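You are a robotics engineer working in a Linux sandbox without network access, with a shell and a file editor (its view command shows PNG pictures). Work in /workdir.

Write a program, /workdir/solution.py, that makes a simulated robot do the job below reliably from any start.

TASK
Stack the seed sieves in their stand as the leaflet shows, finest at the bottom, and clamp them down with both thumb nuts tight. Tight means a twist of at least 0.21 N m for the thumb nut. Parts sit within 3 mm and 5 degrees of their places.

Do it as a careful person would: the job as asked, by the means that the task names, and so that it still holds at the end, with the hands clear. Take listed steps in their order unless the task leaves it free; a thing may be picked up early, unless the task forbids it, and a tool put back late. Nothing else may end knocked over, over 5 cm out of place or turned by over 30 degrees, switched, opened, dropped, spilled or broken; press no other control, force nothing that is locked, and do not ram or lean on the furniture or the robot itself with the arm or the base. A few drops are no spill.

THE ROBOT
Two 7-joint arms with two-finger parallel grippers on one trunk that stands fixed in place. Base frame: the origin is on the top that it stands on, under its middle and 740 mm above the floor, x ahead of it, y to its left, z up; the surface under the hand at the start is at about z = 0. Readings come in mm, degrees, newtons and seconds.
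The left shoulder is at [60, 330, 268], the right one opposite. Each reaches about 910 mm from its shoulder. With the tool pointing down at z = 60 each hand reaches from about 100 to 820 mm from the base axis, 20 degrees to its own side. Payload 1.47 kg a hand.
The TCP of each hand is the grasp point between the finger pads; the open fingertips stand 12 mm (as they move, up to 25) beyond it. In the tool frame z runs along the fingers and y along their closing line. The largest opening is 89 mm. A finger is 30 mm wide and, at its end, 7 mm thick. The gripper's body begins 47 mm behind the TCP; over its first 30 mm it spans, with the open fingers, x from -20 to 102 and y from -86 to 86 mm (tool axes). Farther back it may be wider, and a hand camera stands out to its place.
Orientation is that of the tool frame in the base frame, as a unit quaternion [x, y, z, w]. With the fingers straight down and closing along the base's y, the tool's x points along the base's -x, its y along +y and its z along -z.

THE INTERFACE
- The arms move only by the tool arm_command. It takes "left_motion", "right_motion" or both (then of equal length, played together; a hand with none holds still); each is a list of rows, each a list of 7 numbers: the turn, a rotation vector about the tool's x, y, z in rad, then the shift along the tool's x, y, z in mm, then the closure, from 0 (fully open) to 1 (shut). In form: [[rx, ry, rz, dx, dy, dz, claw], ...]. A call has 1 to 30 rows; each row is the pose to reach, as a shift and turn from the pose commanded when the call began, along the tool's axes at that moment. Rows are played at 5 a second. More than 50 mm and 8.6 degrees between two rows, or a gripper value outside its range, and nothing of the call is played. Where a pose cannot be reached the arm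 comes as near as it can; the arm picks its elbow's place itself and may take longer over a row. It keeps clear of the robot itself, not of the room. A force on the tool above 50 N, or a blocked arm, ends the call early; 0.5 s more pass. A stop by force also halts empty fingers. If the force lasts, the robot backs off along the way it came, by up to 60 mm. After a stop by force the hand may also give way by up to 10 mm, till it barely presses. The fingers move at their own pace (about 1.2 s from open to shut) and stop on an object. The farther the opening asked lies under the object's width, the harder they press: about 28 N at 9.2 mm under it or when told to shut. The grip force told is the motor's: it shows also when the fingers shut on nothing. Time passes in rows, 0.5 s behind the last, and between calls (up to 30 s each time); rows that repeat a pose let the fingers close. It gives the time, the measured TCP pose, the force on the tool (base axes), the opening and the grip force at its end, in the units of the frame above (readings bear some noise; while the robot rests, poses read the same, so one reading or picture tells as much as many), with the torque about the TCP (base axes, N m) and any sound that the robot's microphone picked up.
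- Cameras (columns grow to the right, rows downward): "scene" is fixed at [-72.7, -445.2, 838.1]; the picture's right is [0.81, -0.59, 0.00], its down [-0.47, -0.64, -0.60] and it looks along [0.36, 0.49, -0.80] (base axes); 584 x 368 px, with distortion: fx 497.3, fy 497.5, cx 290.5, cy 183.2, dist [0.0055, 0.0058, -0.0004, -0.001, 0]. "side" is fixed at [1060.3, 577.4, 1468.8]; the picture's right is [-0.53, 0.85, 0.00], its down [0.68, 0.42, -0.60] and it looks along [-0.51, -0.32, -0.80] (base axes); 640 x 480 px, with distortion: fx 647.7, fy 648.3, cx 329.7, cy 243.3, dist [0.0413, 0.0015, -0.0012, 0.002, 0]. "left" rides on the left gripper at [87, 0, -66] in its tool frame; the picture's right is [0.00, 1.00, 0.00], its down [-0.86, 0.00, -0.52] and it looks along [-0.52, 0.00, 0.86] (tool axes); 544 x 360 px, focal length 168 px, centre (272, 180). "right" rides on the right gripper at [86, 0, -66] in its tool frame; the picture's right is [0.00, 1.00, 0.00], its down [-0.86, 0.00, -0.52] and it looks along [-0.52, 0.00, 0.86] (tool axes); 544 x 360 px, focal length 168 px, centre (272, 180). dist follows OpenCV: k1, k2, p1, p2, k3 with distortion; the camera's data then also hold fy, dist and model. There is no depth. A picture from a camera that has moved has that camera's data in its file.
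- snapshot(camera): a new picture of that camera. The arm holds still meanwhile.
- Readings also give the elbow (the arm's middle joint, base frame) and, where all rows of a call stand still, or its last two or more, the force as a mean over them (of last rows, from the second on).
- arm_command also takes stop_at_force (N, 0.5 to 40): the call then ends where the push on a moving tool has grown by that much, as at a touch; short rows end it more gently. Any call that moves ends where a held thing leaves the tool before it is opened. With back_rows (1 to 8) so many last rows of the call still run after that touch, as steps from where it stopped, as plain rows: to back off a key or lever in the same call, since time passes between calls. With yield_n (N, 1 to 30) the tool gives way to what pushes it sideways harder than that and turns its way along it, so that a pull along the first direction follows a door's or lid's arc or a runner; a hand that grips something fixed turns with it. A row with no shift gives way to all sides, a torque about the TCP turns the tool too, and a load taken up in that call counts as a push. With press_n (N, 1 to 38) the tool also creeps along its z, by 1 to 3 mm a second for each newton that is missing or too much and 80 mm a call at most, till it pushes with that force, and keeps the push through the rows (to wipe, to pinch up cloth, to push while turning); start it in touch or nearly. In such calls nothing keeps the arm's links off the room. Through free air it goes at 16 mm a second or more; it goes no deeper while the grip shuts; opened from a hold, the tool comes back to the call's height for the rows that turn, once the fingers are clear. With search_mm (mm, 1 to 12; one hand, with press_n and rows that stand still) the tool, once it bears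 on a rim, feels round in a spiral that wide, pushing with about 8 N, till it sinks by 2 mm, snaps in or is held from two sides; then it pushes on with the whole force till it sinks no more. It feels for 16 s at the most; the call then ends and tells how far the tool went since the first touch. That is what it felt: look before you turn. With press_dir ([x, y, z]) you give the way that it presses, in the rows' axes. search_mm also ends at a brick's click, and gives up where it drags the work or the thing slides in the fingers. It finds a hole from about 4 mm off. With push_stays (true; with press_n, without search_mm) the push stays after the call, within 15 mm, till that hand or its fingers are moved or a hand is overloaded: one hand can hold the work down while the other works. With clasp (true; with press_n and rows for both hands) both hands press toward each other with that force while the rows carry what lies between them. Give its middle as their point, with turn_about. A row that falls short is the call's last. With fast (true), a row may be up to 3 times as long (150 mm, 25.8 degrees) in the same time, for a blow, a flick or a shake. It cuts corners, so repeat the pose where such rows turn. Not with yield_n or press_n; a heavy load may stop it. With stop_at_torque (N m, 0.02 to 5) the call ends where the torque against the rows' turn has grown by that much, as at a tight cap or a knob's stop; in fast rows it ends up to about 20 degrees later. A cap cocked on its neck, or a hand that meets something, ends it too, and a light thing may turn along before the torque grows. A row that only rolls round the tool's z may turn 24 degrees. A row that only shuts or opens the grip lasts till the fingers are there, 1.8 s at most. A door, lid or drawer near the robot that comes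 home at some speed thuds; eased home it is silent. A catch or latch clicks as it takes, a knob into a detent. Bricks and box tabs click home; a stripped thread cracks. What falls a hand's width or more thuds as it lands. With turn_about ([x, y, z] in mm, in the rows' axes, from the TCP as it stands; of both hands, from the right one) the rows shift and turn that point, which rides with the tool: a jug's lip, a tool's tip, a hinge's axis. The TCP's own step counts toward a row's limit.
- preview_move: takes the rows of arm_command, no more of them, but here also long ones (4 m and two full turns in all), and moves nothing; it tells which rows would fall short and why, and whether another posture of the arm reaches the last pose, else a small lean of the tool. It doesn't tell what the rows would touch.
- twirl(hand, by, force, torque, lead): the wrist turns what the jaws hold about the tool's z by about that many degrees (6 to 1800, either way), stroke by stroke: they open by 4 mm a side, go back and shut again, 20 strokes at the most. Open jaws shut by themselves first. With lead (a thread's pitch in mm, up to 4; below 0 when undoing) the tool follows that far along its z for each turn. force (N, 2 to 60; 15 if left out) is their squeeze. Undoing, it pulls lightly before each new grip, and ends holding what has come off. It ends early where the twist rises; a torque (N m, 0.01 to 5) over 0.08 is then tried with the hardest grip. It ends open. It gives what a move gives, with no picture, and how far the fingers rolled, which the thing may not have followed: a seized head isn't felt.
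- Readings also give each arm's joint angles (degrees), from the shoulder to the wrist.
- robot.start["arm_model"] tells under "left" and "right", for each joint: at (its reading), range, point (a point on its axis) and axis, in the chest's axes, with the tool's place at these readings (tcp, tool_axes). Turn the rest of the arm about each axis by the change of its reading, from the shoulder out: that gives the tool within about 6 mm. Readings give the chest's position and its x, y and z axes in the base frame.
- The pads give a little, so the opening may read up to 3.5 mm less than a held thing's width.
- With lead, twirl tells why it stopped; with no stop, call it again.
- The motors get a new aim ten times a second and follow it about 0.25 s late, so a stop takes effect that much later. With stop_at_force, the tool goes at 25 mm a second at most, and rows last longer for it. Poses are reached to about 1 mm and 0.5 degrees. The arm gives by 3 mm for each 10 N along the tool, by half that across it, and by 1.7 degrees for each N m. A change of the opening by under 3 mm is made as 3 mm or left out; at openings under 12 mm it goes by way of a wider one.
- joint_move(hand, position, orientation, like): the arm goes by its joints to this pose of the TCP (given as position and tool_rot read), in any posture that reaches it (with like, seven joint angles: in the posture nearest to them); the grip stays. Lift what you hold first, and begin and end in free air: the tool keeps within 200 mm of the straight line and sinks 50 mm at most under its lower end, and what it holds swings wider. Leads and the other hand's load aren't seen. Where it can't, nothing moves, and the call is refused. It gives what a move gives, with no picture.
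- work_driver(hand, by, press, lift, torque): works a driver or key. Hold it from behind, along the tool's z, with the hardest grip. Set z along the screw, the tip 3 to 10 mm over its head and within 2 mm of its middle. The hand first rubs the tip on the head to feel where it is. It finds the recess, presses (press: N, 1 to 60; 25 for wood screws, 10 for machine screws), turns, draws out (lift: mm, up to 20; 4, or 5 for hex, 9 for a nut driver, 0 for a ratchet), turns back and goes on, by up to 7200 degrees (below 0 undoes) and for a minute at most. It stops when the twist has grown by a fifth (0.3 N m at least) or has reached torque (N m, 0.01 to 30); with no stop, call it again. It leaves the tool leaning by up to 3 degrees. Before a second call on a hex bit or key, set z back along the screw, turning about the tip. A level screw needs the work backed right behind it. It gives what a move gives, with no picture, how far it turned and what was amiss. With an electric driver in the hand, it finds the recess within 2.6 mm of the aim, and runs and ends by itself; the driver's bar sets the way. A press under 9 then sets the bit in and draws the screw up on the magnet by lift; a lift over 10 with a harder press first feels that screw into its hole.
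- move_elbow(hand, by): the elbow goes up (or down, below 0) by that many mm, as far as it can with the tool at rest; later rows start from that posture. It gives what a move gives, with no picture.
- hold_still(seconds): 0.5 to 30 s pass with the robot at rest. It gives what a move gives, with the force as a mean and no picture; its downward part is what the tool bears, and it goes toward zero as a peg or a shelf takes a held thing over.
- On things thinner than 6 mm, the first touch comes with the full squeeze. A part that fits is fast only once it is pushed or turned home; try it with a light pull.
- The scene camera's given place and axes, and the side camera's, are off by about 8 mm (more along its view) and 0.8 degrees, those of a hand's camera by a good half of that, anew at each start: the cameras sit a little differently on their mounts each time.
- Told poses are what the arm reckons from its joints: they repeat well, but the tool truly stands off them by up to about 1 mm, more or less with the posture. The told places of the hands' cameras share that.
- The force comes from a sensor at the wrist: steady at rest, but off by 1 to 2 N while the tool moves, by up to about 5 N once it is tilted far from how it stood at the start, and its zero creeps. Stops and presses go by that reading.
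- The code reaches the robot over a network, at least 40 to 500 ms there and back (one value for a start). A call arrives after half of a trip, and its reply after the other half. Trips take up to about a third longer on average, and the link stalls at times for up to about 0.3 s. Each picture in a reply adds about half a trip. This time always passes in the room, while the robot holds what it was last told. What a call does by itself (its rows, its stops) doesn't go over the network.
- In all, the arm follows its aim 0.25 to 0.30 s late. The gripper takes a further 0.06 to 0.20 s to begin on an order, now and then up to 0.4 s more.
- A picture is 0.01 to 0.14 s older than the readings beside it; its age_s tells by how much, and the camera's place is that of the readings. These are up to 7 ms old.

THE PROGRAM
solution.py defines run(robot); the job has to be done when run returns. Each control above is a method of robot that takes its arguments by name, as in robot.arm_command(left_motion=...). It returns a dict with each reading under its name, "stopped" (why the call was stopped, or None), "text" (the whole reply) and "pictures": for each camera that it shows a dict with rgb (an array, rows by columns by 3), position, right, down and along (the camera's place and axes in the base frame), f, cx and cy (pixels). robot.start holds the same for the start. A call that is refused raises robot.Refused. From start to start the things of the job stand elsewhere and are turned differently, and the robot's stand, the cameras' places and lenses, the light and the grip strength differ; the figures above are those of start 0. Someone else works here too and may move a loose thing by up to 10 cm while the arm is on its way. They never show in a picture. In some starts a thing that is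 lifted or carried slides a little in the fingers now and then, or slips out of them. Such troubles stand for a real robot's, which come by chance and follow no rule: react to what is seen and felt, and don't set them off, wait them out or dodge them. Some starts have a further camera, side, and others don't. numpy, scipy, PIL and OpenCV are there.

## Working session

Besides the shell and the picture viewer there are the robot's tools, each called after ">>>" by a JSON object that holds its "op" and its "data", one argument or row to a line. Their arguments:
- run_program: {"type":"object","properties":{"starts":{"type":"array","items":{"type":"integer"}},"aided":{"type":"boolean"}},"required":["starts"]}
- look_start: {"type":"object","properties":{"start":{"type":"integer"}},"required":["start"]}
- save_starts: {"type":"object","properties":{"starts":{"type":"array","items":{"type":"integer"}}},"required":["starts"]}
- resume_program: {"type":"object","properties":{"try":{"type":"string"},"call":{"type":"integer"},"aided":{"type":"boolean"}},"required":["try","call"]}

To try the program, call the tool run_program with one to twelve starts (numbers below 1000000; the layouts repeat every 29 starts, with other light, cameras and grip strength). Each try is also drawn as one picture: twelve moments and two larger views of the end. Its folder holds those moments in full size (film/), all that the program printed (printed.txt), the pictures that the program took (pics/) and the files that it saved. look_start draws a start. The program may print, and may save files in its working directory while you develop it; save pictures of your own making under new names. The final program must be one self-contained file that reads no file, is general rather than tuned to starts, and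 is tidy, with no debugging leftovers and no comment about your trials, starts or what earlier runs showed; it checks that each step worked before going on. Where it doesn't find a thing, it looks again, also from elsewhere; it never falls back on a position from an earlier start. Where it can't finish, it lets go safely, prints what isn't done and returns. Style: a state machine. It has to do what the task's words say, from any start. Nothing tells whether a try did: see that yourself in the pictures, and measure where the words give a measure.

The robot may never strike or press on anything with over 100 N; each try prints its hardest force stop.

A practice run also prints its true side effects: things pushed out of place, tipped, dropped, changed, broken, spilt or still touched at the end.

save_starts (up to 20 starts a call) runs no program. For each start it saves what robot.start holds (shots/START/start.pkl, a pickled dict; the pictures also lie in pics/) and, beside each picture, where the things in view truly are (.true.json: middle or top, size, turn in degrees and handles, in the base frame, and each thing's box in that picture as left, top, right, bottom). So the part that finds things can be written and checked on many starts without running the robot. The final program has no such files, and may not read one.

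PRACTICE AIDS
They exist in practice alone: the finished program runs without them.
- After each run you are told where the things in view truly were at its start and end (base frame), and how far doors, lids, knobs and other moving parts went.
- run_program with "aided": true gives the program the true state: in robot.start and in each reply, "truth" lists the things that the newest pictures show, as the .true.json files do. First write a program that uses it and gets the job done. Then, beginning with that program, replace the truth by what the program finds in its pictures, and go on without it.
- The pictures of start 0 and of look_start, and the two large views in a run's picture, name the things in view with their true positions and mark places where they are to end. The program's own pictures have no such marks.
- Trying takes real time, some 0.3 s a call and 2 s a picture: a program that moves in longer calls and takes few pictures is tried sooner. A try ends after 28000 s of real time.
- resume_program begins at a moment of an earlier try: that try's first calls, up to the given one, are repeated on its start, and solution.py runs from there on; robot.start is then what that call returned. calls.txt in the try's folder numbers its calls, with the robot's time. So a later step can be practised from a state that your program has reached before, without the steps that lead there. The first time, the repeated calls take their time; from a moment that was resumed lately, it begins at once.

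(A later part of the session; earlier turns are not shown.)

```bash
cd /workdir/dev && sed -n 1,420p job.py
```

```text
# ---------------------------------------------------------------- the job

ORDER = ("pan", "blue", "green", "yellow", "red", "lid", "bar", "nut", "nut")
# Height of each part's foot in the finished stack, and of the nut's once it has slipped over the rod's end.
SEAT = dict(pan=16, blue=46, green=76, yellow=106, red=136, lid=166, bar=176, nut=190)
NUT_ENTRY = 197.2
NUT_CLEAR = 46
PITCH = 1.25
HOVER, OVER_BENCH = 232.0, 100.0
TIGHT, LEAST_TWIST, HARDEST_GRIP = 0.29, 0.26, 60
# Width between the pads, opening on the way there, TCP over the part's foot, pads' middle over it.
GRIPS = {kind: (78, 89, 28, 24) for kind in SIEVES + ("pan",)}
GRIPS.update(lid=(18, 44, 37, 24), bar=(32, 54, 27, 9), nut=(31, 54, 30, 14))
LID_BY_RIM = (78, 89, 12, 8)
# For pinching a part out of a tight spot: its middle over its foot, and the TCP's distance from that middle.
PINCHES = {kind: (18, 40) for kind in SIEVES + ("pan",)}
PINCHES.update(nut=(11.5, 19))
# How far the hand can lean just over the bench, with its camera low and with its camera high.
LEANS = (-30, 60)
LEAST_SCORE = dict(pan=0.8, lid=0.72, bar=0.8, nut=0.82, stand=0.7, leaflet=0.75)
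LEAST_FIT = dict(pan=0.37, lid=0.42, nut=0.7)
STATIONS = [[(0, 340, 350, 140), (-40, 220, 350, 130)],
            [(-45, 400, 350, 60), (-15, 480, 380, 0), (35, 400, 350, 0)],
            [(70, 260, 330, 130), (-80, 260, 350, -130), (-50, 560, 380, 0)]]
ALL_ROUND = (130, 45, -40, -125)
MOST_STEPS, MOST_SURVEYS, MOST_ROUNDS = 300, 8, 14


def apart(a, b):
    return float(np.linalg.norm(a.p[:2] - b.p[:2]))


def on_bench(kind):
    """The slack of a thing that stands on the bench."""
    return [20, 20, 0, 0, 0, 10 if kind in ("bar", "stand", "leaflet") else 0]


def levelled(pose):
    return Pose([*pose.p[:2], 0], spin(pose.yaw))


def alike(a, b):
    return apart(a, b) < 8 and a.R[:, 2] @ b.R[:, 2] > 0.99 and abs(wrap(a.yaw - b.yaw)) < 40


class Part:
    """A loose part. It is sure if it is known which way up it lies."""

    def __init__(self, kind, pose, sure=False):
        self.kind, self.sure = kind, sure
        self.standing = pose.R[2, 2] > 0.995 and abs(pose.p[2]) < 5
        self.pose = levelled(pose) if self.standing else pose
        by_rim = kind == "lid" and pose.R[2, 2] < 0.7
        self.width, self.opening, self.height, self.middle = LID_BY_RIM if by_rim else GRIPS[kind]

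    @property
    def axis(self):
        return self.pose.R[:, 0 if self.kind == "bar" else 2]

    def yaws(self):
        """The yaws of the hand at which the fingers close nearly square to the part's axis."""
        return [yaw for yaw in range(0, 360, 6)
                if abs(spin(yaw)[:, 1] @ self.axis) < max(0.055, 0.4 * abs(self.axis[2]))]

    def grasp(self, yaw, lean, along=0):
        """The tool pose near yaw and lean that closes square to the axis, with the fingertips off the ground."""
        tool, axis = pointing_down(self.pose([along, 0, self.middle]), yaw, lean), self.axis
        normal = np.cross(axis, tool.R[:, 1])
        squared = turn(normal / np.linalg.norm(normal) * np.arcsin(tool.R[:, 1] @ axis))
        pose = backed(Pose(tool.p, squared @ tool.R), self.height - self.middle)
        tip = fingertip(self.width)
        if self.pose.R[2, 2] > 0.7:
            ground, least = self.pose, min(self.height - tip, 12)
        else:
            sunk = self.width / 2 * np.hypot(*axis[:2]) + 10 * abs(axis[2])
            ground, least = Pose([0, 0, max(0, tool.p[2] - sunk)]), 2
        lowest = ground.inverse()(pose([[-15, 0, tip], [15, 0, tip]]))[:, 2].min()
        return shifted(pose, ground.R[:, 2] * max(0, least - lowest))

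    def holds(self, leans, cramped):
        """The tool poses that take the part, each with how far it is off the middle.

        Where room is short, a nut may be pinched from any side and off its middle, and a ring on its side by its ends.
        """
        if cramped and self.kind == "nut":
            yaws, alongs = range(0, 360, 10), (-10, -5, 5, 10)
        elif cramped and self.kind in PINCHES and abs(self.axis[2]) < 0.35:
            yaws, alongs = np.degrees(np.arctan2(self.axis[1], self.axis[0])) + np.array([90, -90]), (0,)
        else:
            alongs = (0, -20, 20, -40, 40) if self.kind == "bar" else (0,)
            return [(self.grasp(yaw, lean, along), along) for yaw, lean, along in product(self.yaws(), leans, alongs)]
        middle, distance = PINCHES[self.kind]
        return [(pointing_down(self.pose([0, 0, middle]), yaw, lean) @ Pose([along, 0, -distance]), along)
                for yaw, lean, along in product(yaws, leans, alongs)]


class Job:
    """The state machine: each state is a method that gives the next state."""

    def __init__(self, robot):
        self.robot = robot
        self.arms = [Arm(robot, "left"), Arm(robot, "right")]
        self.stand = self.leaflet = None
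        self.loose, self.tried, self.spots = [], [], []
        self.done = self.surveys = self.rounds = 0
        self.rods = [1, -1]
        self.part = self.grasp = self.grip = None
        self.tight = False

    def run(self, state=None):
        state = state or self.start
        for _ in range(MOST_STEPS):
            mark(self, state)  # DEBUG
            try:
                state = state()
            except (Trouble, self.robot.Refused) as trouble:
                print(f"{state.__name__} ({self.kind}): {trouble}")
                log("  TROUBLE", trouble)  # DEBUG
                state = self.recover
            if not state:
                return
        self.give_up()

    # ------------------------------------------------------------ what is known of the bench

    @property
    def kind(self):
        return ORDER[min(self.done, len(ORDER) - 1)]

    def place(self, height):
        """Where the part that is next belongs, with its foot at the height."""
        return self.stand @ Pose([self.rods[0] * ROD_SPAN if self.kind == "nut" else 0, 0, height])

    def in_place(self, pose):
        off = self.place(SEAT[self.kind]).inverse() @ pose
        square = self.kind != "bar" or abs(wrap(off.yaw, 180)) < 3
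        return np.hypot(*off.p[:2]) < 2.2 and off.p[2] < 3 and off.R[2, 2] > 0 and off.tilt < 3.5 and square

    def next_part(self):
        self.done += 1
        self.spots, self.surveys = [], 0

    def stack_top(self):
        return min(SEAT[self.kind] + 6, SEAT["bar"]) if self.done else SEAT["pan"]

    def obstacles(self, but=None):
        things = [(part.pose, BODIES[part.kind]) for part in self.loose if part is not but]
        things += [(self.stand @ Pose([side * ROD_SPAN, 0, 0]), (0, 0, 5, ROD_TOP)) for side in (1, -1)]
        things += [(self.stand, (85, 60, 0, 16)), (self.stand, (0, 0, 40, self.stack_top()))]
        if self.kind == "nut":
            things += [(self.stand, (72, 16, 0, SEAT["nut"])), (self.stand, (0, 0, 14, SEAT["lid"] + 36))]
        if self.done > ORDER.index("nut"):
            things.append((self.stand @ Pose([self.rods[1] * ROD_SPAN, 0, 0]), (0, 0, 19, SEAT["nut"] + 26)))
        if self.leaflet:
            for k in range(10):
                depth = (193 - 16.5 * k) / 2
                things.append((self.leaflet @ Pose([193 - depth, 0, 0]), (depth, 210, 0, 26.5 * (k + 1))))
        return things

    def find(self, views, kind, avoid=()):
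        """The best place in the views that shows such a thing, away from the poses to avoid."""
        for score, pose in candidates(views, kind):
            if score < LEAST_SCORE.get(kind, 0.58):
                break
            if all(apart(pose, other) > 30 for other in avoid):
                nearest = sorted(views, key=lambda view: apart(view.camera(), pose) / view.camera().p[2])
                nearest = [view for view in nearest if view.sees(pose.p)][:4]
                pose, agreed = fit(nearest, kind, pose, on_bench(kind), (8, 5, 3, 2)) if nearest else (pose, 0)
                log("  found", kind, pose.p, pose.yaw, score, agreed)  # DEBUG
                if agreed > 0.35:
                    return pose
        return None

    def find_missing(self, views):
        """Adds to the loose parts those that the views show, and tells whether all are known now."""
        wanted = ORDER[self.done:]
        for view in views:
            self.hide_stack(view)
        for kind in sorted(wanted, key=lambda name: name == "pan"):
            if sum(part.kind == kind for part in self.loose) < wanted.count(kind):
                pose = self.find(views, kind, [part.pose for part in self.loose] + [self.stand])
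                if pose:
                    self.loose.append(Part(kind, pose))
        return len(self.loose) == len(wanted)

    def likely_spots(self, views):
        """Where the next part may lie if it has fallen: on top of the stack, or at what looks most like it."""
        obstacles = self.obstacles()
        for view, part in product(views, self.loose):
            view.hide(part.pose(OUTLINES[part.kind][0][0]))
        spots = [pose for _, pose in candidates(views, "fallen " + self.kind, 12)
                 if gaps(pose([[0, 0, 25]]), obstacles)[0] > 0 and apart(pose, self.nearest_arm(pose).foot) < 720]
        log("  spots", *[spot.p[:2] for spot in spots[:3]])  # DEBUG
        return spots[:1] + [self.stand @ Pose([0, 0, SEAT[self.kind]])] + spots[1:3]

    def watch_neighbours(self, view):
        """Follows the things near the hand that have been moved, and tells whether there were any."""
        moved = False
        self.hide_stack(view)
        for part in self.loose:
            if part is not self.part and apart(part.pose, view.tool) < 260 and view.sees(part.pose.p):
                pose, agreed = fit([view], part.kind, part.pose, on_bench(part.kind))
                if agreed < 0.4:
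                    pose = self.find([view], part.kind, [other.pose for other in self.loose if other is not part])
                if pose and 10 < apart(pose, part.pose) < 130:
                    log("  MOVED", part.kind, part.pose.p, pose.p)  # DEBUG
                    part.pose, moved = pose, True
        return moved

    def hide_stack(self, view):
        view.hide(self.stand(stacked(circle(41, 16), circle(41, self.stack_top() + 4))))
        if self.kind == "nut":
            view.hide(self.stand(stacked(rectangle(73, 17, SEAT["bar"]), rectangle(73, 17, ROD_TOP + 15))))

    def see_stand(self, views):
        """Measures the stand anew, past the stack and the held part."""
        for view in views:
            self.hide_stack(view)
            view.hide((view.tool @ self.grip)(stacked(OUTLINES[self.kind][0][0], circle(BODIES[self.kind][2], 0))))
        pose, agreed = fit(views, "stand", self.stand, [5, 5, 0, 0, 0, 2], (6, 3, 2))
        if self.kind != "nut":
            pose = fit(views, "stand with rods", pose, [5, 5, 0, 0, 0, 2], (3, 2, 2))[0]
        log("  stand", pose.p, pose.yaw, agreed)  # DEBUG
        if agreed < 0.7:
            raise Trouble("the stand is not where it was")
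        self.stand = pose

    def nearest_arm(self, pose):
        return min(self.arms, key=lambda arm: apart(pose, arm.foot))

    def use(self, arm):
        for other in self.arms:
            if other is not arm:
                other.park()
        self.arm = arm

    def askew(self, point, twist=30):
        """A tool pose at the point, near the twist, so turned that the hand passes between the rods."""
        poses = [pointing_down(point, self.stand.yaw + off) for off in (32, -32, 148, -148)]
        return min(poses, key=lambda pose: abs(self.arm.polar(pose)[3] - twist))

    def look_from(self, stations):
        views = []
        for arm in sorted(self.arms, key=lambda arm: arm is not self.arm):
            self.use(arm)
            for station in stations:
                arm.travel(arm.at(*station))
                views.append(arm.look())
        return views

    def look_round(self, spot):
        """Views of a spot from four sides, each from as low as the hand keeps clear."""
        self.use(self.nearest_arm(spot))
        arm, views = self.arm, []
        hand, obstacles = hand_points(89), self.obstacles()
        bearing, radius = arm.polar(spot)[:2]
        top = max(TRAVEL, spot.p[2] + 100)
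        for twist in ALL_ROUND:
            station = arm.at(bearing, np.clip(radius, 230, 600), top, twist).moved([25, 0, 0, 0, 0, 0])
            low = station
            while low.p[2] > spot.p[2] + 125 and clearance(backed(low, -15)(hand), obstacles) > 20:
                low = backed(low, -15)
            if arm.reaches(arm.sweep(station, 12) + [low]):
                arm.travel(station)
                arm.go(low)
                views.append(arm.look())
                arm.rise(top)
        return views

    # ------------------------------------------------------------ states: looking

    def start(self):
        for arm in self.arms:
            arm.rise(350)
        for arm in self.arms:
            arm.park()
        return self.survey

    def survey(self):
        """Finds the stand, the leaflet and all parts that are still loose, from more places if need be."""
        self.surveys += 1
        if self.surveys > MOST_SURVEYS:
            return self.give_up
        views, untouched = [], self.part is None
        known = [part for part in self.loose if part.sure and part.standing]
        for stations in STATIONS:
            views += self.look_from(stations)
            stand = self.find(views, "stand")
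            if stand:
                half_turns = round(((self.stand or stand).yaw - stand.yaw) / 180)
                self.stand, self.loose = stand.moved([0, 0, 0, 0, 0, 180 * half_turns]), []
                for arm in sorted(self.arms, key=lambda arm: arm is not self.arm):
                    if not arm.calibrated:
                        views += self.calibrate(arm)
                self.leaflet = self.find(views, "leaflet") or self.leaflet
                if self.find_missing(views):
                    break
        if not stand:
            print("The stand is not to be seen.")
            return self.give_up
        for part in self.loose:
            part.sure = untouched or any(old.kind == part.kind and apart(old.pose, part.pose) < 5 for old in known)
        self.spots = self.likely_spots(views)
        return self.choose

    def calibrate(self, arm):
        """Finds how a camera truly sits on its hand, from views of the stand all round."""
        self.use(arm)
        views = []
        bearing, radius = arm.polar(self.stand)[:2]
        for twist in ALL_ROUND:
            arm.travel(arm.at(bearing, radius, 280, twist))
            views.append(arm.look())
        slack = [5, 5, 5, 0.5, 0.5, 0.5]
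        stand = fit(views, "stand", self.stand, on_bench("stand"), (10, 6, 3, 2), slack + [0, 0])[0]
        stand, agreed = fit(views, "stand with rods", stand, on_bench("stand"), (7, 4, 3, 2, 2), slack + [0.2, 0.2])
        log("  mount", arm.mount, stand.p, stand.yaw, agreed)  # DEBUG
        if agreed < 0.75:
            arm.mount[:] = 0
            raise Trouble("the views of the stand disagree")
        self.stand, arm.calibrated = stand, True
        return views

    def inspect(self):
        """Looks closely at the next place where the part may lie, and finds out how it lies there."""
        kind = self.kind
        doubtful = [part for part in self.loose if part.kind == kind and not part.sure]
        if doubtful:
            self.loose.remove(doubtful[0])
            self.spots.insert(0, doubtful[0].pose)
        if not self.spots:
            return self.survey
        spot = self.spots.pop(0)
        views, obstacles = self.look_round(spot), self.obstacles()
        on_top = spot.p[2] > 10
        if not on_top:
            for view in views:
                self.hide_stack(view)
        spread = (70 if kind == "nut" else 30) if on_top else 20
        across = np.arange(-spread, spread + 1, 4 if kind == "nut" else 5)
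        points = spot.p + list(product(across, across, MIDDLE[kind] + np.arange(-15, 36, 5)))
        points = points[(points[:, 2] > 3) & (gaps(points, obstacles) > (4 if kind == "nut" else -2))]
        pose, score = fit_lying(views, kind, points) if views and len(points) else (spot, 0)
        log("  lying", pose.p, pose.R[:, 2] * 100, score, getattr(right_way_round, "s", ""))  # DEBUG
        if score > LEAST_FIT.get(kind, 0.5) and gaps(pose([[0, 0, MIDDLE[kind]]]), obstacles)[0] > -3:
            if kind != "nut" and self.in_place(pose):
                self.next_part()
            else:
                self.loose.insert(0, Part(kind, pose, sure=True))
        return self.choose

    # ------------------------------------------------------------ states: fetching a part

    def grasps(self, part, cramped):
        """The grasps that keep the hand clear, best first, as (arm, tool pose)."""
        hand, obstacles = hand_points(part.opening), self.obstacles(but=part)
        for leans, reach in (([0], 580), ([-15, 15], 580), ([-22, 22], 580), ([-30, 30], 580), ([0, 15, 30], 760)):
            options = []
            for pose, along in part.holds(leans, cramped):
                way = (0, 40, 80, 130, 190) if pose.tilt > 1 else (0,)
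                gap = clearance(stacked(*[backed(pose, distance)(hand) for distance in way]), obstacles)
                for arm in self.arms:
                    _, radius, _, twist, lean, roll = arm.polar(pose)
                    if gap > 3 and abs(twist) < 140 and (90 if abs(lean) > 8 else 195) < radius < reach:
                        cost = 4 * max(0, 20 - gap) + 0.1 * abs(twist - 30) + 0.15 * radius + 2 * abs(along) + abs(roll)
                        options.append((cost, arm, pose))
            for _, arm, pose in sorted(options, key=lambda option: option[0])[:24]:
                yield arm, pose

    def choose(self):
        for arm in self.arms:
            arm.park()
        if self.done == len(ORDER):
            return self.tighten
        parts = [part for part in self.loose if part.kind == self.kind and part.sure]
        if len(parts) < ORDER[self.done:].count(self.kind):
            return self.inspect
        for cramped, self.part in product((False, True), parts):
            for arm, pose in self.grasps(self.part, cramped):
                if not any(alike(pose, tried) for tried in self.tried) and arm.can_fetch(pose):
                    self.tried.append(pose)
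                    self.arm, self.grasp = arm, pose
                    log("  grasp", self.kind, arm.name, arm.polar(pose))  # DEBUG
                    return self.approach
        self.tried = []
        return self.nudge

    def pushes(self, part):
        """The ways to push a part into the open with shut fingers, best first, as (first, last) tool poses."""
        hand, obstacles = hand_points(0), self.obstacles(but=part)
        corners = part.pose(OUTLINES[part.kind][0][0])
        rim = stacked(*[corners + share * (np.roll(corners, 1, axis=0) - corners) for share in np.arange(0, 1, 0.2)])
        middle, tightest = part.pose([0, 0, MIDDLE[part.kind]]), min(gaps(rim, obstacles).min(), 5)
        options = []
        for heading in range(0, 360, 6):
            way = spin(heading)[:, 0]
            shifts = np.arange(0, 101, 20)[:, None] * way
            room = [gaps(rim + shift, obstacles).min() for shift in shifts]
            if min(room) < tightest - 1.5:
                continue
            behind = middle + way * (((rim - middle) @ way).min() - 18)
            for side, lean, height in product((90, -90), (0, -15, 15, -30, 30), (4, 20)):
                tips = pointing_down([*behind[:2], height + abs(lean) / 4], heading + side, lean)
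                first = backed(tips, fingertip(0))
                poses = [backed(first, distance) for distance in (60, 120, 180)] + [shifted(first, s) for s in shifts]
                gap = clearance(stacked(*[pose(hand) for pose in poses]), obstacles)
                if gap > 3 and height < middle[2]:
                    merit = 3 * min(gap, 12) + min(room[-1], 40) - abs(lean) / 3
                    options.append((merit, first, poses[-1]))
        return [option[1:] for option in sorted(options, key=lambda option: -option[0])[:30]]

    def nudge(self):
        """The fingers cannot get round the part where it lies: pushes it a little way along the bench."""
        for first, last in self.pushes(self.part) if self.part.pose.p[2] < 70 else []:
            for arm in sorted(self.arms, key=lambda arm: apart(first, arm.foot)):
                if all(abs(arm.polar(pose)[3]) < 140 and arm.can_fetch(pose) for pose in (first, last)):
                    log("  nudge", first.p, last.p, arm.polar(first))  # DEBUG
```

```bash
cd /workdir/dev && sed -n 420,790p job.py
```

```text
                    log("  nudge", first.p, last.p, arm.polar(first))  # DEBUG
                    self.arm, self.part.sure, arm.claw = arm, False, 1.0
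                    arm.travel(above(first))
                    arm.go(backed(first, 50))
                    if not arm.feel(first, 5, 3):
                        arm.feel(last, 4, 5)
                    arm.go(backed(shifted(arm.pose, 0.05 * (first.p - last.p)), 50))
                    arm.park()
                    return self.survey
        raise Trouble("there is no room to grasp the part")

    def follow_part(self, views):
        """Adds a view, corrects a standing part's place and the grasp by it, and tells whether the part has stayed."""
        part = self.part
        views.append(self.arm.look())
        if not part.standing:
            return True
        pose, agreed = fit(views[-1:], part.kind, part.pose, on_bench(part.kind))
        log("  seen", pose.p, pose.yaw, agreed)  # DEBUG
        least, farthest = (0.4, 10) if len(views) == 1 else (0.25, 3.5)
        if agreed < least or apart(pose, part.pose) > farthest:
            return False
        pose = fit(views, part.kind, pose, on_bench(part.kind), (2, 2))[0]
        self.grasp, part.pose = pose @ part.pose.inverse() @ self.grasp, pose
        return True

    def approach(self):
        arm, views = self.arm, []
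        arm.claw = 1 - self.part.opening / 89
        arm.travel(above(self.grasp, max(TRAVEL, self.grasp.p[2] + 60)))
        if not self.follow_part(views):
            return self.look_again
        if self.watch_neighbours(views[0]):
            return self.choose
        arm.go(backed(self.grasp, 60))
        if not self.follow_part(views):
            return self.look_again
        arm.settle(backed(self.grasp, 45), 0.6 if self.kind == "nut" else 1.0)
        if arm.feel(self.grasp, 6, 3) or not self.follow_part(views):
            return self.look_again
        return self.take

    def look_again(self):
        """The part is not where it was: looks for it from above."""
        self.arm.rise()
        self.loose.remove(self.part)
        if not self.part.standing:
            return self.survey
        view = self.arm.look()
        self.watch_neighbours(view)
        self.find_missing([view])
        return self.choose

    def close_on_part(self):
        arm, part = self.arm, self.part
        arm.jaws(0)
        if arm.opening < 8 or part.standing and abs(arm.opening - part.width) > 4:
            raise Trouble(f"the fingers shut to {arm.opening:.0f} mm")
        self.grip = arm.pose.inverse() @ part.pose

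    def take(self):
        arm, part = self.arm, self.part
        self.close_on_part()
        self.loose.remove(part)
        self.tried = []
        if not part.standing:
            return self.move_aside
        tool = arm.look().tool
        yaw = tool.yaw + 180 * round((part.pose.yaw - tool.yaw) / 180) if part.kind == "bar" else tool.yaw
        self.grip = tool.inverse() @ Pose(part.pose.p, spin(yaw))
        self.grip.p[1] = 0
        log("  grip", self.grip.p, arm.opening)  # DEBUG
        arm.rise()
        self.see_held(arm.look())
        awkward = self.grasp.tilt > 1 or part.kind == "nut" and abs(self.grip.p[0]) > 3
        return self.move_aside if awkward else self.carry

    def see_held(self, view):
        """Measures how the part sits in the fingers, and tells whether that will do for setting it in place."""
        kind, held = self.kind, view.tool @ self.grip
        slack = dict(bar=[8, 1, 8, 0, 4, 1], nut=[0.5, 0.5, 8, 0, 0, 0]).get(kind, [8, 1, 8, 0, 4, 0])
        pose, agreed = fit([view], kind, held, slack, (5, 3, 2))
        if agreed < 0.8:
            fits = [fit([view], kind, shifted(held, [0, 0, -drop]), slack, (6, 4, 3, 2)) for drop in range(0, 21, 4)]
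            pose, agreed = max(fits, key=lambda result: result[1])
        seen = view.tool.inverse() @ pose
        log("  held", seen.p - self.grip.p, seen.tilt, agreed, self.arm.opening)  # DEBUG
        if agreed < 0.5 or abs(self.arm.opening - self.part.width) > 4:
            return False
        if kind == "bar" or np.linalg.norm(seen.p - self.grip.p) > (1.2 if kind == "nut" else 2.2):
            self.grip = seen
        return seen.tilt < 4 and seen.p[2] < self.part.height + 14

    def let_go(self):
        self.arm.jaws(self.part.opening)
        self.grip = None
        self.arm.go(backed(self.arm.pose, 45))

    # ------------------------------------------------------------ states: setting a part aside, the right way up

    def resting_lean(self):
        """The lean at which to set the held part down, and the lean at which to take it anew if it is not yet upright.

        A part rests on either end or on its side. The lid rests aslant on its knob, and rights itself from far over.
        One that is not held square to its axis can only be laid down as it is.
        """
        step, leeway = (142, 58) if self.kind == "lid" else (90, 25)
        x, y, z = self.grip.R[:, 2]
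        if abs(y) > 0.3:
            return 0, None
        upright = wrap(np.degrees(np.arctan2(x, -z)) - np.mean(LEANS)) + np.mean(LEANS)
        beyond = upright - np.clip(upright, *LEANS)
        if abs(beyond) < leeway:
            return upright - beyond, None
        steps = np.sign(beyond) * np.ceil((abs(beyond) - 8) / step)
        return np.clip(upright - steps * step, *LEANS), LEANS[int(beyond < 0)]

    def clear_spot(self, leans):
        """A free place on the bench where the hand can take those leans, as (bearing, radius, twist)."""
        arm, hand, obstacles = self.arm, hand_points(89), self.obstacles()
        now = arm.polar(arm.pose)

        def room(place):
            spot = arm.at(*place, 0, 0)
            fit_for_use = abs(spot.p[1]) < 440 and spot.p[0] > 180 and all(apart(spot, bad) > 60 for bad in self.tried)
            return fit_for_use * (min(gaps(spot.p[None], obstacles)[0], 130) - 0.05 * apart(spot, arm.pose))

        places = sorted(product(range(-60, 21, 8), range(300, 551, 25)), key=room, reverse=True)
        for bearing, radius in places[:40]:
            for twist in sorted((-130, -90, -45, 0, 45, 90, 130), key=lambda twist: abs(twist - now[3])):
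                low = [arm.at(bearing, radius, 24, twist, lean) for lean in leans]
                if all(gaps(pose(hand), obstacles).min() > 25 for pose in low):
                    way = arm.sweep(arm.at(bearing, radius, TRAVEL, twist, now[4]), 6)
                    if arm.reaches(way + [shifted(low[0], [0, 0, 60])] + low):
                        self.tried.append(low[0])
                        return bearing, radius, twist
        raise Trouble("there is no clear spot for the part")

    def move_aside(self):
        """Stands the held part upright on a clear spot. Where one turn of the hand won't do, it changes grip there."""
        arm, part = self.arm, self.part
        if self.kind == "nut" and apart(arm.pose, self.place(0)) < 8 and self.holds_fast():
            return self.run_down
        arm.rise()
        lean, anew = self.resting_lean()
        bearing, radius, twist = self.clear_spot([lean] if anew is None else [lean, LEANS[0], 15, LEANS[1], 15])
        arm.travel(arm.at(bearing, radius, TRAVEL, twist, arm.polar(arm.pose)[4]))
        while True:
            log("  set down", lean, anew, bearing, radius, twist, arm.opening)  # DEBUG
            arm.travel(arm.at(bearing, radius, OVER_BENCH, twist, lean))
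            arm.feel(arm.at(bearing, radius, 12, twist, lean), 5, 2.5)
            part.pose = arm.pose @ self.grip
            if anew is None:
                break
            arm.jaws(part.opening)
            self.grip = None
            arm.follow([part.grasp(arm.pose.yaw, between) for between in np.linspace(lean, anew, 14)])
            self.close_on_part()
            arm.go(shifted(arm.pose, [0, 0, OVER_BENCH - arm.pose.p[2]]))
            lean, anew = self.resting_lean()
        if self.kind == "bar" and arm.opening < 22:
            arm.jaws(part.opening)
            arm.go(shifted(arm.pose, [0, 0, 46 - arm.pose.p[2]]))
            arm.go(arm.pose.moved([0, 38, 0, 0, 0, 0]))
        self.let_go()
        arm.straighten()
        self.tried = []
        unharmed = part.sure and part.standing
        self.loose.append(Part(part.kind, levelled(part.pose), unharmed))
        return self.choose if unharmed else self.survey

    # ------------------------------------------------------------ states: stacking

    def holding(self, height):
        """The tool pose that holds the part over its place, with its foot at the height."""
        place = self.place(height)
        if self.kind == "bar":
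            poses = [place @ Pose([0, 0, 0], spin(off)) @ self.grip.inverse() for off in (0, 180)]
            return min(poses, key=lambda pose: abs(self.arm.polar(pose)[3] - 30))
        tool = self.askew(place.p, -90 * self.arm.side if self.kind == "nut" else 30)
        return shifted(tool, -tool.R @ self.grip.p)

    def carry(self):
        """Brings the part over the stand. For the rods, the stand is measured from two opposite sides."""
        arm, views = self.arm, []
        if self.done == ORDER.index("nut"):
            self.rods.sort(key=lambda side: apart(self.stand @ Pose([side * ROD_SPAN, 0, 0]), arm.foot))
        stations = [self.holding(HOVER)]
        if self.kind in ("bar", "nut"):
            last = self.askew(self.stand([0, 0, TRAVEL + 10]), -90 * arm.side)
            stations = [last.moved([0, 0, 0, 0, 0, 180]), last]
        for station in stations:
            arm.travel(station)
            views.append(arm.look())
            if not self.see_held(views[-1]):
                raise Trouble("the part has shifted in the fingers")
        self.see_stand(views)
        arm.travel(self.holding(HOVER))
        return self.seat

    def seat(self):
        """Lowers the part by feel. Where it lands on an edge, tries again a little way off, all round."""
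        arm, kind = self.arm, self.kind
        narrow = kind in ("bar", "nut")
        edge = ROD_TOP + 1 if narrow else SEAT[kind] + 6
        home, leeway = (NUT_ENTRY, 1.5) if kind == "nut" else (SEAT[kind], 3.2)
        arm.go(self.holding(edge + 22))
        for offset in stacked(np.zeros((2, 3)), circle(1.3, 0, n=6), circle(2.6, 0, n=9)):
            if not self.see_held(arm.look()):
                raise Trouble("the part has shifted in the fingers")
            arm.settle(shifted(self.holding(edge + 4), offset), 0.45 if narrow else 0.7)
            touched = arm.feel(shifted(self.holding(home - 4), offset), 3, 1 if kind == "nut" else 2)
            foot = (arm.pose @ self.grip).p
            log("  seat", kind, touched, self.place(0).inverse()(foot), arm.reading[arm.name + "_ft_force"])  # DEBUG
            if not touched:
                break
            if foot[2] < home + leeway and (kind != "nut" or self.thread_takes()):
                return self.run_down if kind == "nut" else self.check
            arm.go(backed(arm.pose, edge + 8 - foot[2]))
            if self.nut_has_slid():
                break
        raise Trouble("the part does not go into its place")

    def nut_has_slid(self):
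        """Such a nut may be off the tool's axis, since a slide down and one sideways look alike to the camera."""
        return self.kind == "nut" and abs(self.grip.p[2] - self.part.height) > 1.2

    def holds_fast(self):
        """Tries the held nut with a light pull."""
        arm, home = self.arm, self.arm.pose
        fast = arm.feel(backed(home, 4), 4, 1)
        log("  pull", fast, arm.pose.p - home.p)  # DEBUG
        if fast:
            arm.go(home)
        return fast

    def half_turn(self):
        """Turns the held nut along its thread, and tells whether the twist stopped it."""
        turns = [self.arm.pose.moved([0, 0, PITCH * angle / 360, 0, 0, angle]) for angle in range(15, 181, 15)]
        return bool(self.arm.play(turns, stop_at_torque=0.15))

    def thread_takes(self):
        """Gives the held nut half a turn, and tells whether it is on the thread then."""
        arm = self.arm
        self.grasp = shifted(arm.pose, [0, 0, -PITCH / 2])
        self.half_turn()
        if self.holds_fast():
            return True
        arm.go(backed(arm.pose, 4))
        arm.travel(self.holding(ROD_TOP + 6))
        return False

    def check(self):
        """Lets go and looks whether the part sits in its place."""
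        kind = self.kind
        self.let_go()
        place = self.place(SEAT[kind])
        pose, agreed = fit([self.arm.look()], kind, place, [4, 4, 3, 2, 2, 2 * (kind == "bar")], (6, 3, 2, 2))
        log("  check", (place.inverse() @ pose).p, pose.tilt, agreed)  # DEBUG
        if agreed > 0.5 and self.in_place(pose):
            self.next_part()
        else:
            self.loose.append(Part(kind, place))
        return self.choose

    # ------------------------------------------------------------ states: clamping

    def see_nut(self, slack):
        """Where the nut is on its rod."""
        pose, agreed = fit([self.arm.look()], "nut", self.place(SEAT["nut"]), [*slack, 0, 0, 0], (8, 5, 3, 2))
        log("  nut", self.place(0).inverse()(pose.p), agreed)  # DEBUG
        if agreed < 0.4:
            raise Trouble("the nut is not seen on its rod")
        return pose.p

    def reach_nut(self, slack):
        """Brings the open fingers of the nearer hand round the nut on the rod, and gives the nut's height."""
        self.use(self.nearest_arm(self.place(0)))
        arm = self.arm
        arm.park()
        arm.claw = 1 - GRIPS["nut"][1] / 89
        arm.travel(self.askew(self.place(TRAVEL + 10).p, -90 * arm.side))
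        foot = self.see_nut(slack)
        self.grasp = self.askew(foot + [0, 0, GRIPS["nut"][2]], -90 * arm.side)
        arm.settle(backed(self.grasp, 25), 0.7)
        if arm.feel(self.grasp, 6, 3):
            raise Trouble("the fingers met something over the nut")
        return foot[2]

    def run_down(self):
        """Screws the nut down by half turns till just short of the bar, which would tip under one nut alone."""
        just_threaded = self.part.sure and self.part.standing
        height = NUT_ENTRY - PITCH / 2
        if not just_threaded or self.nut_has_slid():
            self.let_go()
            seen = self.reach_nut((1, 1, 6))
            height = height if just_threaded else seen
        arm, self.grip = self.arm, None
        for drop in np.arange(0, height - SEAT["nut"] - PITCH / 2, PITCH / 2):
            grasp = pointing_down(self.grasp.p - [0, 0, drop], self.grasp.yaw)
            arm.jaws(NUT_CLEAR)
            arm.travel(grasp)
            arm.settle(grasp, 0.7)
            arm.jaws(0)
            if self.half_turn():
                break
        self.let_go()
        if self.see_nut((1, 1, 5))[2] > SEAT["nut"] + 3.5:
            raise Trouble("the nut has not come down")
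        self.next_part()
        self.rods.reverse()
        return self.choose

    def twist_tight(self):
        """Twirls the nut between the fingers, and tells whether the twist rose as far as it should."""
        stopped = self.arm.call("twirl", hand=self.arm.name, by=300, force=HARDEST_GRIP, torque=TIGHT, lead=PITCH)
        slipped_at = re.search(r"at about ([\d.]+) N m", stopped or "")
        if slipped_at:
            return float(slipped_at[1]) >= LEAST_TWIST
        if stopped and "twist" not in stopped:
            raise Trouble(stopped)
        return "asked" in (stopped or "")

    def tighten(self):
        """Tightens the nuts alternately, till one is tight and the other then gives no more."""
        self.rounds += 1
        if self.rounds > MOST_ROUNDS:
            return self.give_up
        other_tight, self.tight = self.tight, False
        self.reach_nut((2, 2, 2))
        self.tight = self.twist_tight()
        gave = self.arm.reading["fingers rolled"] > 25
        self.let_go()
        self.see_nut((2, 2, 2))
        self.rods.reverse()
        return self.finish if other_tight and self.tight and not gave else self.choose

    def finish(self):
        self.arm.park()
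        print("The sieves are stacked and both nuts are tight.")

    # ------------------------------------------------------------ states: when a step fails

    def recover(self):
        """Sets aside what the hand still holds, and takes stock anew."""
        arm = self.arm
        arm.play([arm.pose] * 5)
        if self.grip and arm.opening > 8:
            self.part.sure = False
            return self.move_aside
        self.grip = None
        if self.part and arm.pose.p[2] < TRAVEL - 3:
            arm.jaws(max(arm.opening, self.part.opening))
        arm.park()
        return self.survey

    def give_up(self):
        print(f"Not done: {', '.join(ORDER[self.done:] + ('tightening the nuts',))}.")
        try:
            if self.grip:
                self.arm.feel(shifted(self.arm.pose, [0, 0, 12 - self.arm.pose.p[2]]), 5, 5)
                self.let_go()
            for arm in self.arms:
                arm.park()
        except (Trouble, self.robot.Refused) as trouble:
            print(f"The hands could not be drawn back: {trouble}")


def run(robot):
    Job(robot).run()
```

```bash
cd /workdir/dev && cat arm.py && cat fall.py
```

```text
# ---------------------------------------------------------------- the arms

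TRAVEL = 262.0
PARK = (30, 330, 380, 0)
PARK_JOINTS = [-30, -35, 0, 125, 0, 88, 0]


class Trouble(Exception):
    """A step did not go as planned."""


def wrap(degrees, period=360):
    return (degrees + period / 2) % period - period / 2


def pointing_down(point, yaw, lean=0.0, roll=0.0):
    """A tool pose with the camera toward yaw; lean swings the fingers toward the camera's side, roll across that."""
    tipped = Rotation.from_euler("YX", [lean, roll], degrees=True).as_matrix()
    return Pose(point, spin(yaw) @ np.diag([1.0, -1.0, -1.0]) @ tipped)


def backed(pose, distance):
    return pose @ Pose([0, 0, -distance])


def above(pose, height=TRAVEL):
    return backed(pose, (height - pose.p[2]) / -pose.R[2, 2])


def line(a, b, step=40.0):
    """The poses along the straight way from a to b."""
    rotation = Rotation.from_matrix(a.R.T @ b.R).as_rotvec()
    n = int(max(np.linalg.norm(b.p - a.p) / step, np.degrees(np.linalg.norm(rotation)) / 7.5)) + 1
    return [Pose(a.p + (b.p - a.p) * k / n, a.R @ turn(rotation * k / n)) for k in range(1, n + 1)]


class Arm:
    """One arm with its gripper and camera.

    Places are also given around the arm's base as (bearing, radius, height, twist, lean, roll): the bearing
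    grows toward the arm's own side, and at no twist the camera points away from the base.
    """

    def __init__(self, robot, name):
        self.robot, self.name = robot, name
        self.side = 1 if name == "left" else -1
        self.foot = Pose([60, 330 * self.side, 0])
        self.reading = robot.start
        self.bracket = self.pose.inverse() @ camera_pose(robot.start["pictures"][name])
        self.mount = np.zeros(8)
        self.claw = 0.0
        self.parked = self.calibrated = False

    @property
    def pose(self):
        return Pose(self.reading[self.name + "_position"],
                    Rotation.from_quat(self.reading[self.name + "_tool_rot"]).as_matrix())

    @property
    def opening(self):
        return self.reading[self.name + "_opening"]

    def at(self, bearing, radius, height, twist, lean=0.0, roll=0.0):
        a = np.radians(self.side * bearing)
        point = self.foot([radius * np.cos(a), radius * np.sin(a), height])
        return pointing_down(point, self.side * (bearing - twist), lean, roll)

    def polar(self, pose):
        x, y, _ = pose.p - self.foot.p
        bearing = self.side * np.degrees(np.arctan2(y, x))
        return np.array([bearing, np.hypot(x, y), pose.p[2], wrap(bearing - self.side * pose.yaw),
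                         np.degrees(np.arcsin(pose.R[2, 0])), np.degrees(np.arctan2(-pose.R[2, 1], -pose.R[2, 2]))])

    def sweep(self, goal, rows=None):
        """The way to goal around the arm's base, on which the wrist stays within its range."""
        a, b = self.polar(self.pose), self.polar(goal)
        bearing, radius, height, twist, lean, roll = b - a
        length = np.linalg.norm([np.radians(bearing) * max(a[1], b[1]), radius, height])
        n = rows or int(max(length / 40, np.hypot(abs(bearing - twist) + abs(roll), lean) / 7.5)) + 1
        return [self.at(*(a + (b - a) * k / n)) for k in range(1, n)] + [goal]

    def rows(self, path):
        steps = [self.pose.inverse() @ pose for pose in path]
        return {self.name + "_motion": [[*Rotation.from_matrix(s.R).as_rotvec().tolist(), *s.p.tolist(), self.claw]
                                        for s in steps]}

    def reaches(self, path):
        return "every row is in reach" in self.robot.preview_move(**self.rows(path))["text"]

    def can_fetch(self, grasp):
        """Tells whether the arm gets to the grasp from above, with a little to spare."""
        bearing, radius, *rest = self.polar(grasp)
        spare = self.at(bearing, radius + (10 if radius > 400 else -10), *rest)
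        return self.reaches(self.sweep(above(spare), 8) + line(above(spare), backed(spare, -3), 60))

    def call(self, control, **arguments):
        """Runs a control and gives why it stopped, if it did."""
        self.parked = False
        self.reading = getattr(self.robot, control)(**arguments)
        return self.reading["stopped"]

    def play(self, path, **options):
        for k in range(0, len(path), 24):
            stopped = self.call("arm_command", **self.rows(path[k:k + 24]), **options)
            if stopped:
                return stopped
        return None

    def follow(self, path):
        """Moves through free air and comes to rest."""
        stopped = self.play(path + [path[-1]] * 2)
        if stopped:
            raise Trouble(stopped)
        if np.linalg.norm(self.pose.p - path[-1].p) > 8:
            raise Trouble(f"the {self.name} arm fell short")

    def go(self, goal):
        self.follow(line(self.pose, goal))

    def travel(self, goal):
        self.follow(self.sweep(goal))

    def settle(self, goal, within=0.8):
        """Goes to goal, and goes there anew from a little way back till it stands within so many mm of it."""
        self.go(goal)
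        for _ in range(5):
            miss = self.pose.inverse() @ goal
            if np.hypot(*miss.p[:2]) < within and abs(miss.yaw) < 0.6 * within:
                break
            self.follow([goal.moved([0, 0, -15, 0, 0, 2])] * 2 + [goal])

    def feel(self, goal, force, step):
        """Goes toward goal till it touches something, and tells whether it did."""
        stopped = self.play(line(self.pose, goal, step), stop_at_force=force)
        if stopped and "as much as was asked" not in stopped:
            raise Trouble(stopped)
        if not stopped and np.linalg.norm(self.pose.p - goal.p) > 4:
            raise Trouble(f"the {self.name} arm fell short")
        return bool(stopped)

    def jaws(self, opening):
        self.claw = float(np.clip(1 - opening / 89, 0, 1))
        self.play([self.pose] * 3)

    def rise(self, height=TRAVEL):
        """Draws the tool back along its fingers, up to the height."""
        if self.pose.tilt > 45:
            self.straighten()
        if self.pose.p[2] < height - 3:
            self.go(above(self.pose, height))

    def straighten(self):
        """Lifts the tool straight up and lets it point down again."""
        bearing, radius, _, twist = self.polar(self.pose)[:4]
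        self.travel(self.at(bearing, radius, TRAVEL, twist))

    def park(self):
        """Brings the empty hand out of the other's way, in a posture that leaves the wrist room."""
        if self.parked:
            return
        self.rise()
        self.claw = 0.0
        bearing, radius, height = self.polar(self.pose)[:3]
        self.go(Pose(self.at(bearing, np.clip(radius, 240, 480), max(height, 340), 0).p, self.pose.R))
        goal = self.at(*PARK)
        try:
            stopped = self.call("joint_move", hand=self.name, position=goal.p.tolist(),
                                orientation=Rotation.from_matrix(goal.R).as_quat().tolist(), like=PARK_JOINTS)
        except self.robot.Refused:
            stopped = self.play(self.sweep(goal))
        if stopped:
            raise Trouble(stopped)
        self.parked = True

    def look(self):
        picture = self.robot.snapshot(camera=self.name)["pictures"][self.name]
        return View(picture, self.pose.p, self.bracket, self.opening, self.mount)


# ---------------------------------------------------------------- keeping the hand clear of things

# Half length, half width, corner radius and height of each loose part.
BODIES = {kind: (0, 0, 39, 36) for kind in SIEVES + ("pan", "lid")}
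BODIES.update(bar=(72, 16, 0, 14), nut=(0, 0, 19, 32))


def block(xs, ys, zs):
    spread = [np.linspace(a, b, int(abs(b - a) / 7) + 2) for a, b in (xs, ys)]
    return np.stack(np.meshgrid(*spread, zs), axis=-1).reshape(-1, 3)


def hand_points(opening):
    """Points on the lower faces of the hand, in the tool frame."""
    half, tip = opening / 2, fingertip(opening)
    jaw = stacked(block((-15, 15), (half, half + 7), [tip]), block((-15, 15), (half + 7, half + 12), [tip - 7]),
                  block((-15, 15), (half + 7, half + 15), [tip - 30]), block((-17, 17), (half, half + 28), [tip - 45]),
                  block((-17, 17), (45, half * 0.8 + 51), [-47]))
    return stacked(jaw, jaw * [1, -1, 1], block((-26, 26), (-52, 52), [-47]), block((-38, 38), (-52, 52), [-62]),
                   block((-58, -38), (-15, 15), [-85]), block((38, 72), (-4, 4), [-62]),
                   block((72, 106), (-13, 13), [-60]), circle(25, -160),
                   *[circle(50, z, n=24) for z in (-160, -220, -280, -340)])


def gaps(points, obstacles):
    """How far each point is from the nearest of some upright bodies, given as (pose, body)."""
    least = np.full(len(points), np.inf)
    for pose, (a, b, radius, top) in obstacles:
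        q = pose.inverse()(points)
        beside = np.hypot(np.maximum(np.abs(q[:, 0]) - a, 0), np.maximum(np.abs(q[:, 1]) - b, 0)) - radius
        least = np.minimum(least, np.maximum(beside, q[:, 2] - top))
    return least


def clearance(points, obstacles):
    """The least gap to the obstacles, or nothing if a point lies in the bench."""
    return gaps(points, obstacles).min() if points[:, 2].min() > 1 else 0.0


# ---------------------------------------------------------------- parts that have fallen

# Height of the middle of each part's body over its foot.
MIDDLE = {kind: 21 for kind in SIEVES + ("pan",)}
MIDDLE.update(lid=8, bar=7, nut=15)
# The outlines that a fallen part may show, each with the rolls (degrees) to try.
LYING = {kind: {kind: (0, 20, 45, 70, 90)} for kind in SIEVES}
LYING.update(pan={"pan": (0, 20, 40), "pan on its side": (70, 90)}, lid={"lid": (0, 20, 40, 55)},
             bar={"bar": (0, 35), "bar on its side": (90,)},
             nut={name: (0, 52, 90, 180) for name in ("nut", "fallen nut")})
# Each part's mark tells its ends apart: the lid's knob, and the foot of the others.
OUTLINES.update({kind + " mark": [(circle(31.3, 2.5), kind, -1)] for kind in SIEVES})
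OUTLINES.update({
    "pan mark": [(circle(34.5, 0), "bright", 1)],
    "lid mark": [(stacked(circle(9, 10), circle(9, 34)), "bright", -1)],
    "nut mark": [(circle(3.7, 0, n=24), "bright", -1)],
    "pan on its side": [(stacked(circle(39, 36), circle(39, 6)), "grey", 1)],
    "bar on its side": [(np.array([[x, 16, z] for x in (-72, 72) for z in (0, 14)], float), "grey", 1)],
    "fallen nut": [(OUTLINES["nut"][0][0], "dark", 1)],
})
PATTERNS.update({"fallen " + kind: (30, [(band(0, 26), "thing", 0.5), (band(20, 38), kind, 1.0),
                                         (band(50, 60), "ground", 0.5)]) for kind in SIEVES})
PATTERNS.update({
    "fallen pan": (36, [(band(0, 30), "grey", 1.0), (band(48, 60), "ground", 1.0)]),
    "fallen lid": (22, [(band(0, 30), "grey", 1.0), (band(48, 60), "ground", 1.0)]),
    "fallen bar": (22, [(frame(62, 7, -7, 0), "grey", 1.0), (frame(72, 16, 10, 20), "ground", 1.0)]),
    "fallen nut": (24, [(band(0, 11), "dark", 1.0), (band(26, 34), "ground", 1.0)]),
})


def about_middle(kind, point, R):
    return Pose(point, R) @ Pose([0, 0, -MIDDLE[kind]])


def best_middle(views, name, pose, shifts):
    """The pose so shifted that the views show the most of the outline, as (score, pose)."""
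    cloud, contrast, _ = OUTLINES[name][0]
    score = np.zeros(len(shifts))
    for view in views:
        rim, normals = (array[::3] for array in view.outline(cloud, pose))
        pixels, image = view.project(pose(rim) + shifts[:, None]), view.contrast(contrast, 1.5)
        step = view.sample(image, pixels - 2 * normals) - view.sample(image, pixels + 2 * normals)
        score += (np.tanh(step / 0.1) * view.sample(view.open, pixels)).mean(axis=1)
    return score.max(), shifted(pose, shifts[score.argmax()])


def fit_lying(views, kind, points):
    """Tries all ways in which a part may lie with its middle at one of the points. Gives the best and its score.

    A nut's outline is much alike from all sides, so one that stands on an end gets the benefit of the doubt.
    """
    centre = points.mean(axis=0)
    pitches, yaws = ((0, -12, 12), range(0, 360, 8)) if kind == "bar" else ((0,), range(0, 360, 30))
    slack = [8, 8, 8] + dict(bar=[8, 8, 8], nut=[2, 4, 0]).get(kind, [8, 8, 0])
    fits = []
    for name, rolls in LYING[kind].items():
        for roll in rolls:
            turns = [Rotation.from_euler("xyz", [roll, pitch, yaw], degrees=True).as_matrix()
                     for pitch, yaw in product(pitches, yaws) if roll % 180 or yaw < (180 if kind == "bar" else 1)]
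            tries = [best_middle(views, name, about_middle(kind, centre, R), points - centre) for R in turns]
            for _, pose in sorted(tries, key=lambda attempt: -attempt[0])[:4]:
                pose, agreed = fit(views, name, pose, slack, (6, 4, 3, 2, 2))
                fits.append((pose, agreed + 0.1 * (kind == "nut" and pose.tilt < 30)))
    pose, score = max(fits, key=lambda result: result[1])
    return right_way_round(views, kind, pose), score


def right_way_round(views, kind, pose):
    """The pose or its reverse, whichever has the mark where the views show it. The bar has no wrong way up."""
    def mark_shows(pose):
        end = pose.R[:, 2] if kind == "lid" else -pose.R[:, 2]
        facing = [view for view in views
                  if end @ (view.camera().p - pose.p) > 0.25 * np.linalg.norm(view.camera().p - pose.p)]
        if not facing:
            return dict(pan=0.68, lid=0.35).get(kind, 0.5)
        return fit(facing, kind + " mark", pose, [1, 1, 1, 0, 0, 0], (2, 2))[1]

    middle = pose([0, 0, MIDDLE[kind]])
    if kind == "bar":
        return about_middle(kind, middle, spin(pose.yaw) @ turn([0, -np.arcsin(pose.R[2, 0]), 0]))
    reverse = about_middle(kind, middle, pose.R @ turn([np.pi, 0, 0]))
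    right_way_round.s = np.array([mark_shows(pose), mark_shows(reverse)]) * 100  # DEBUG
    return max(pose, reverse, key=mark_shows)
```

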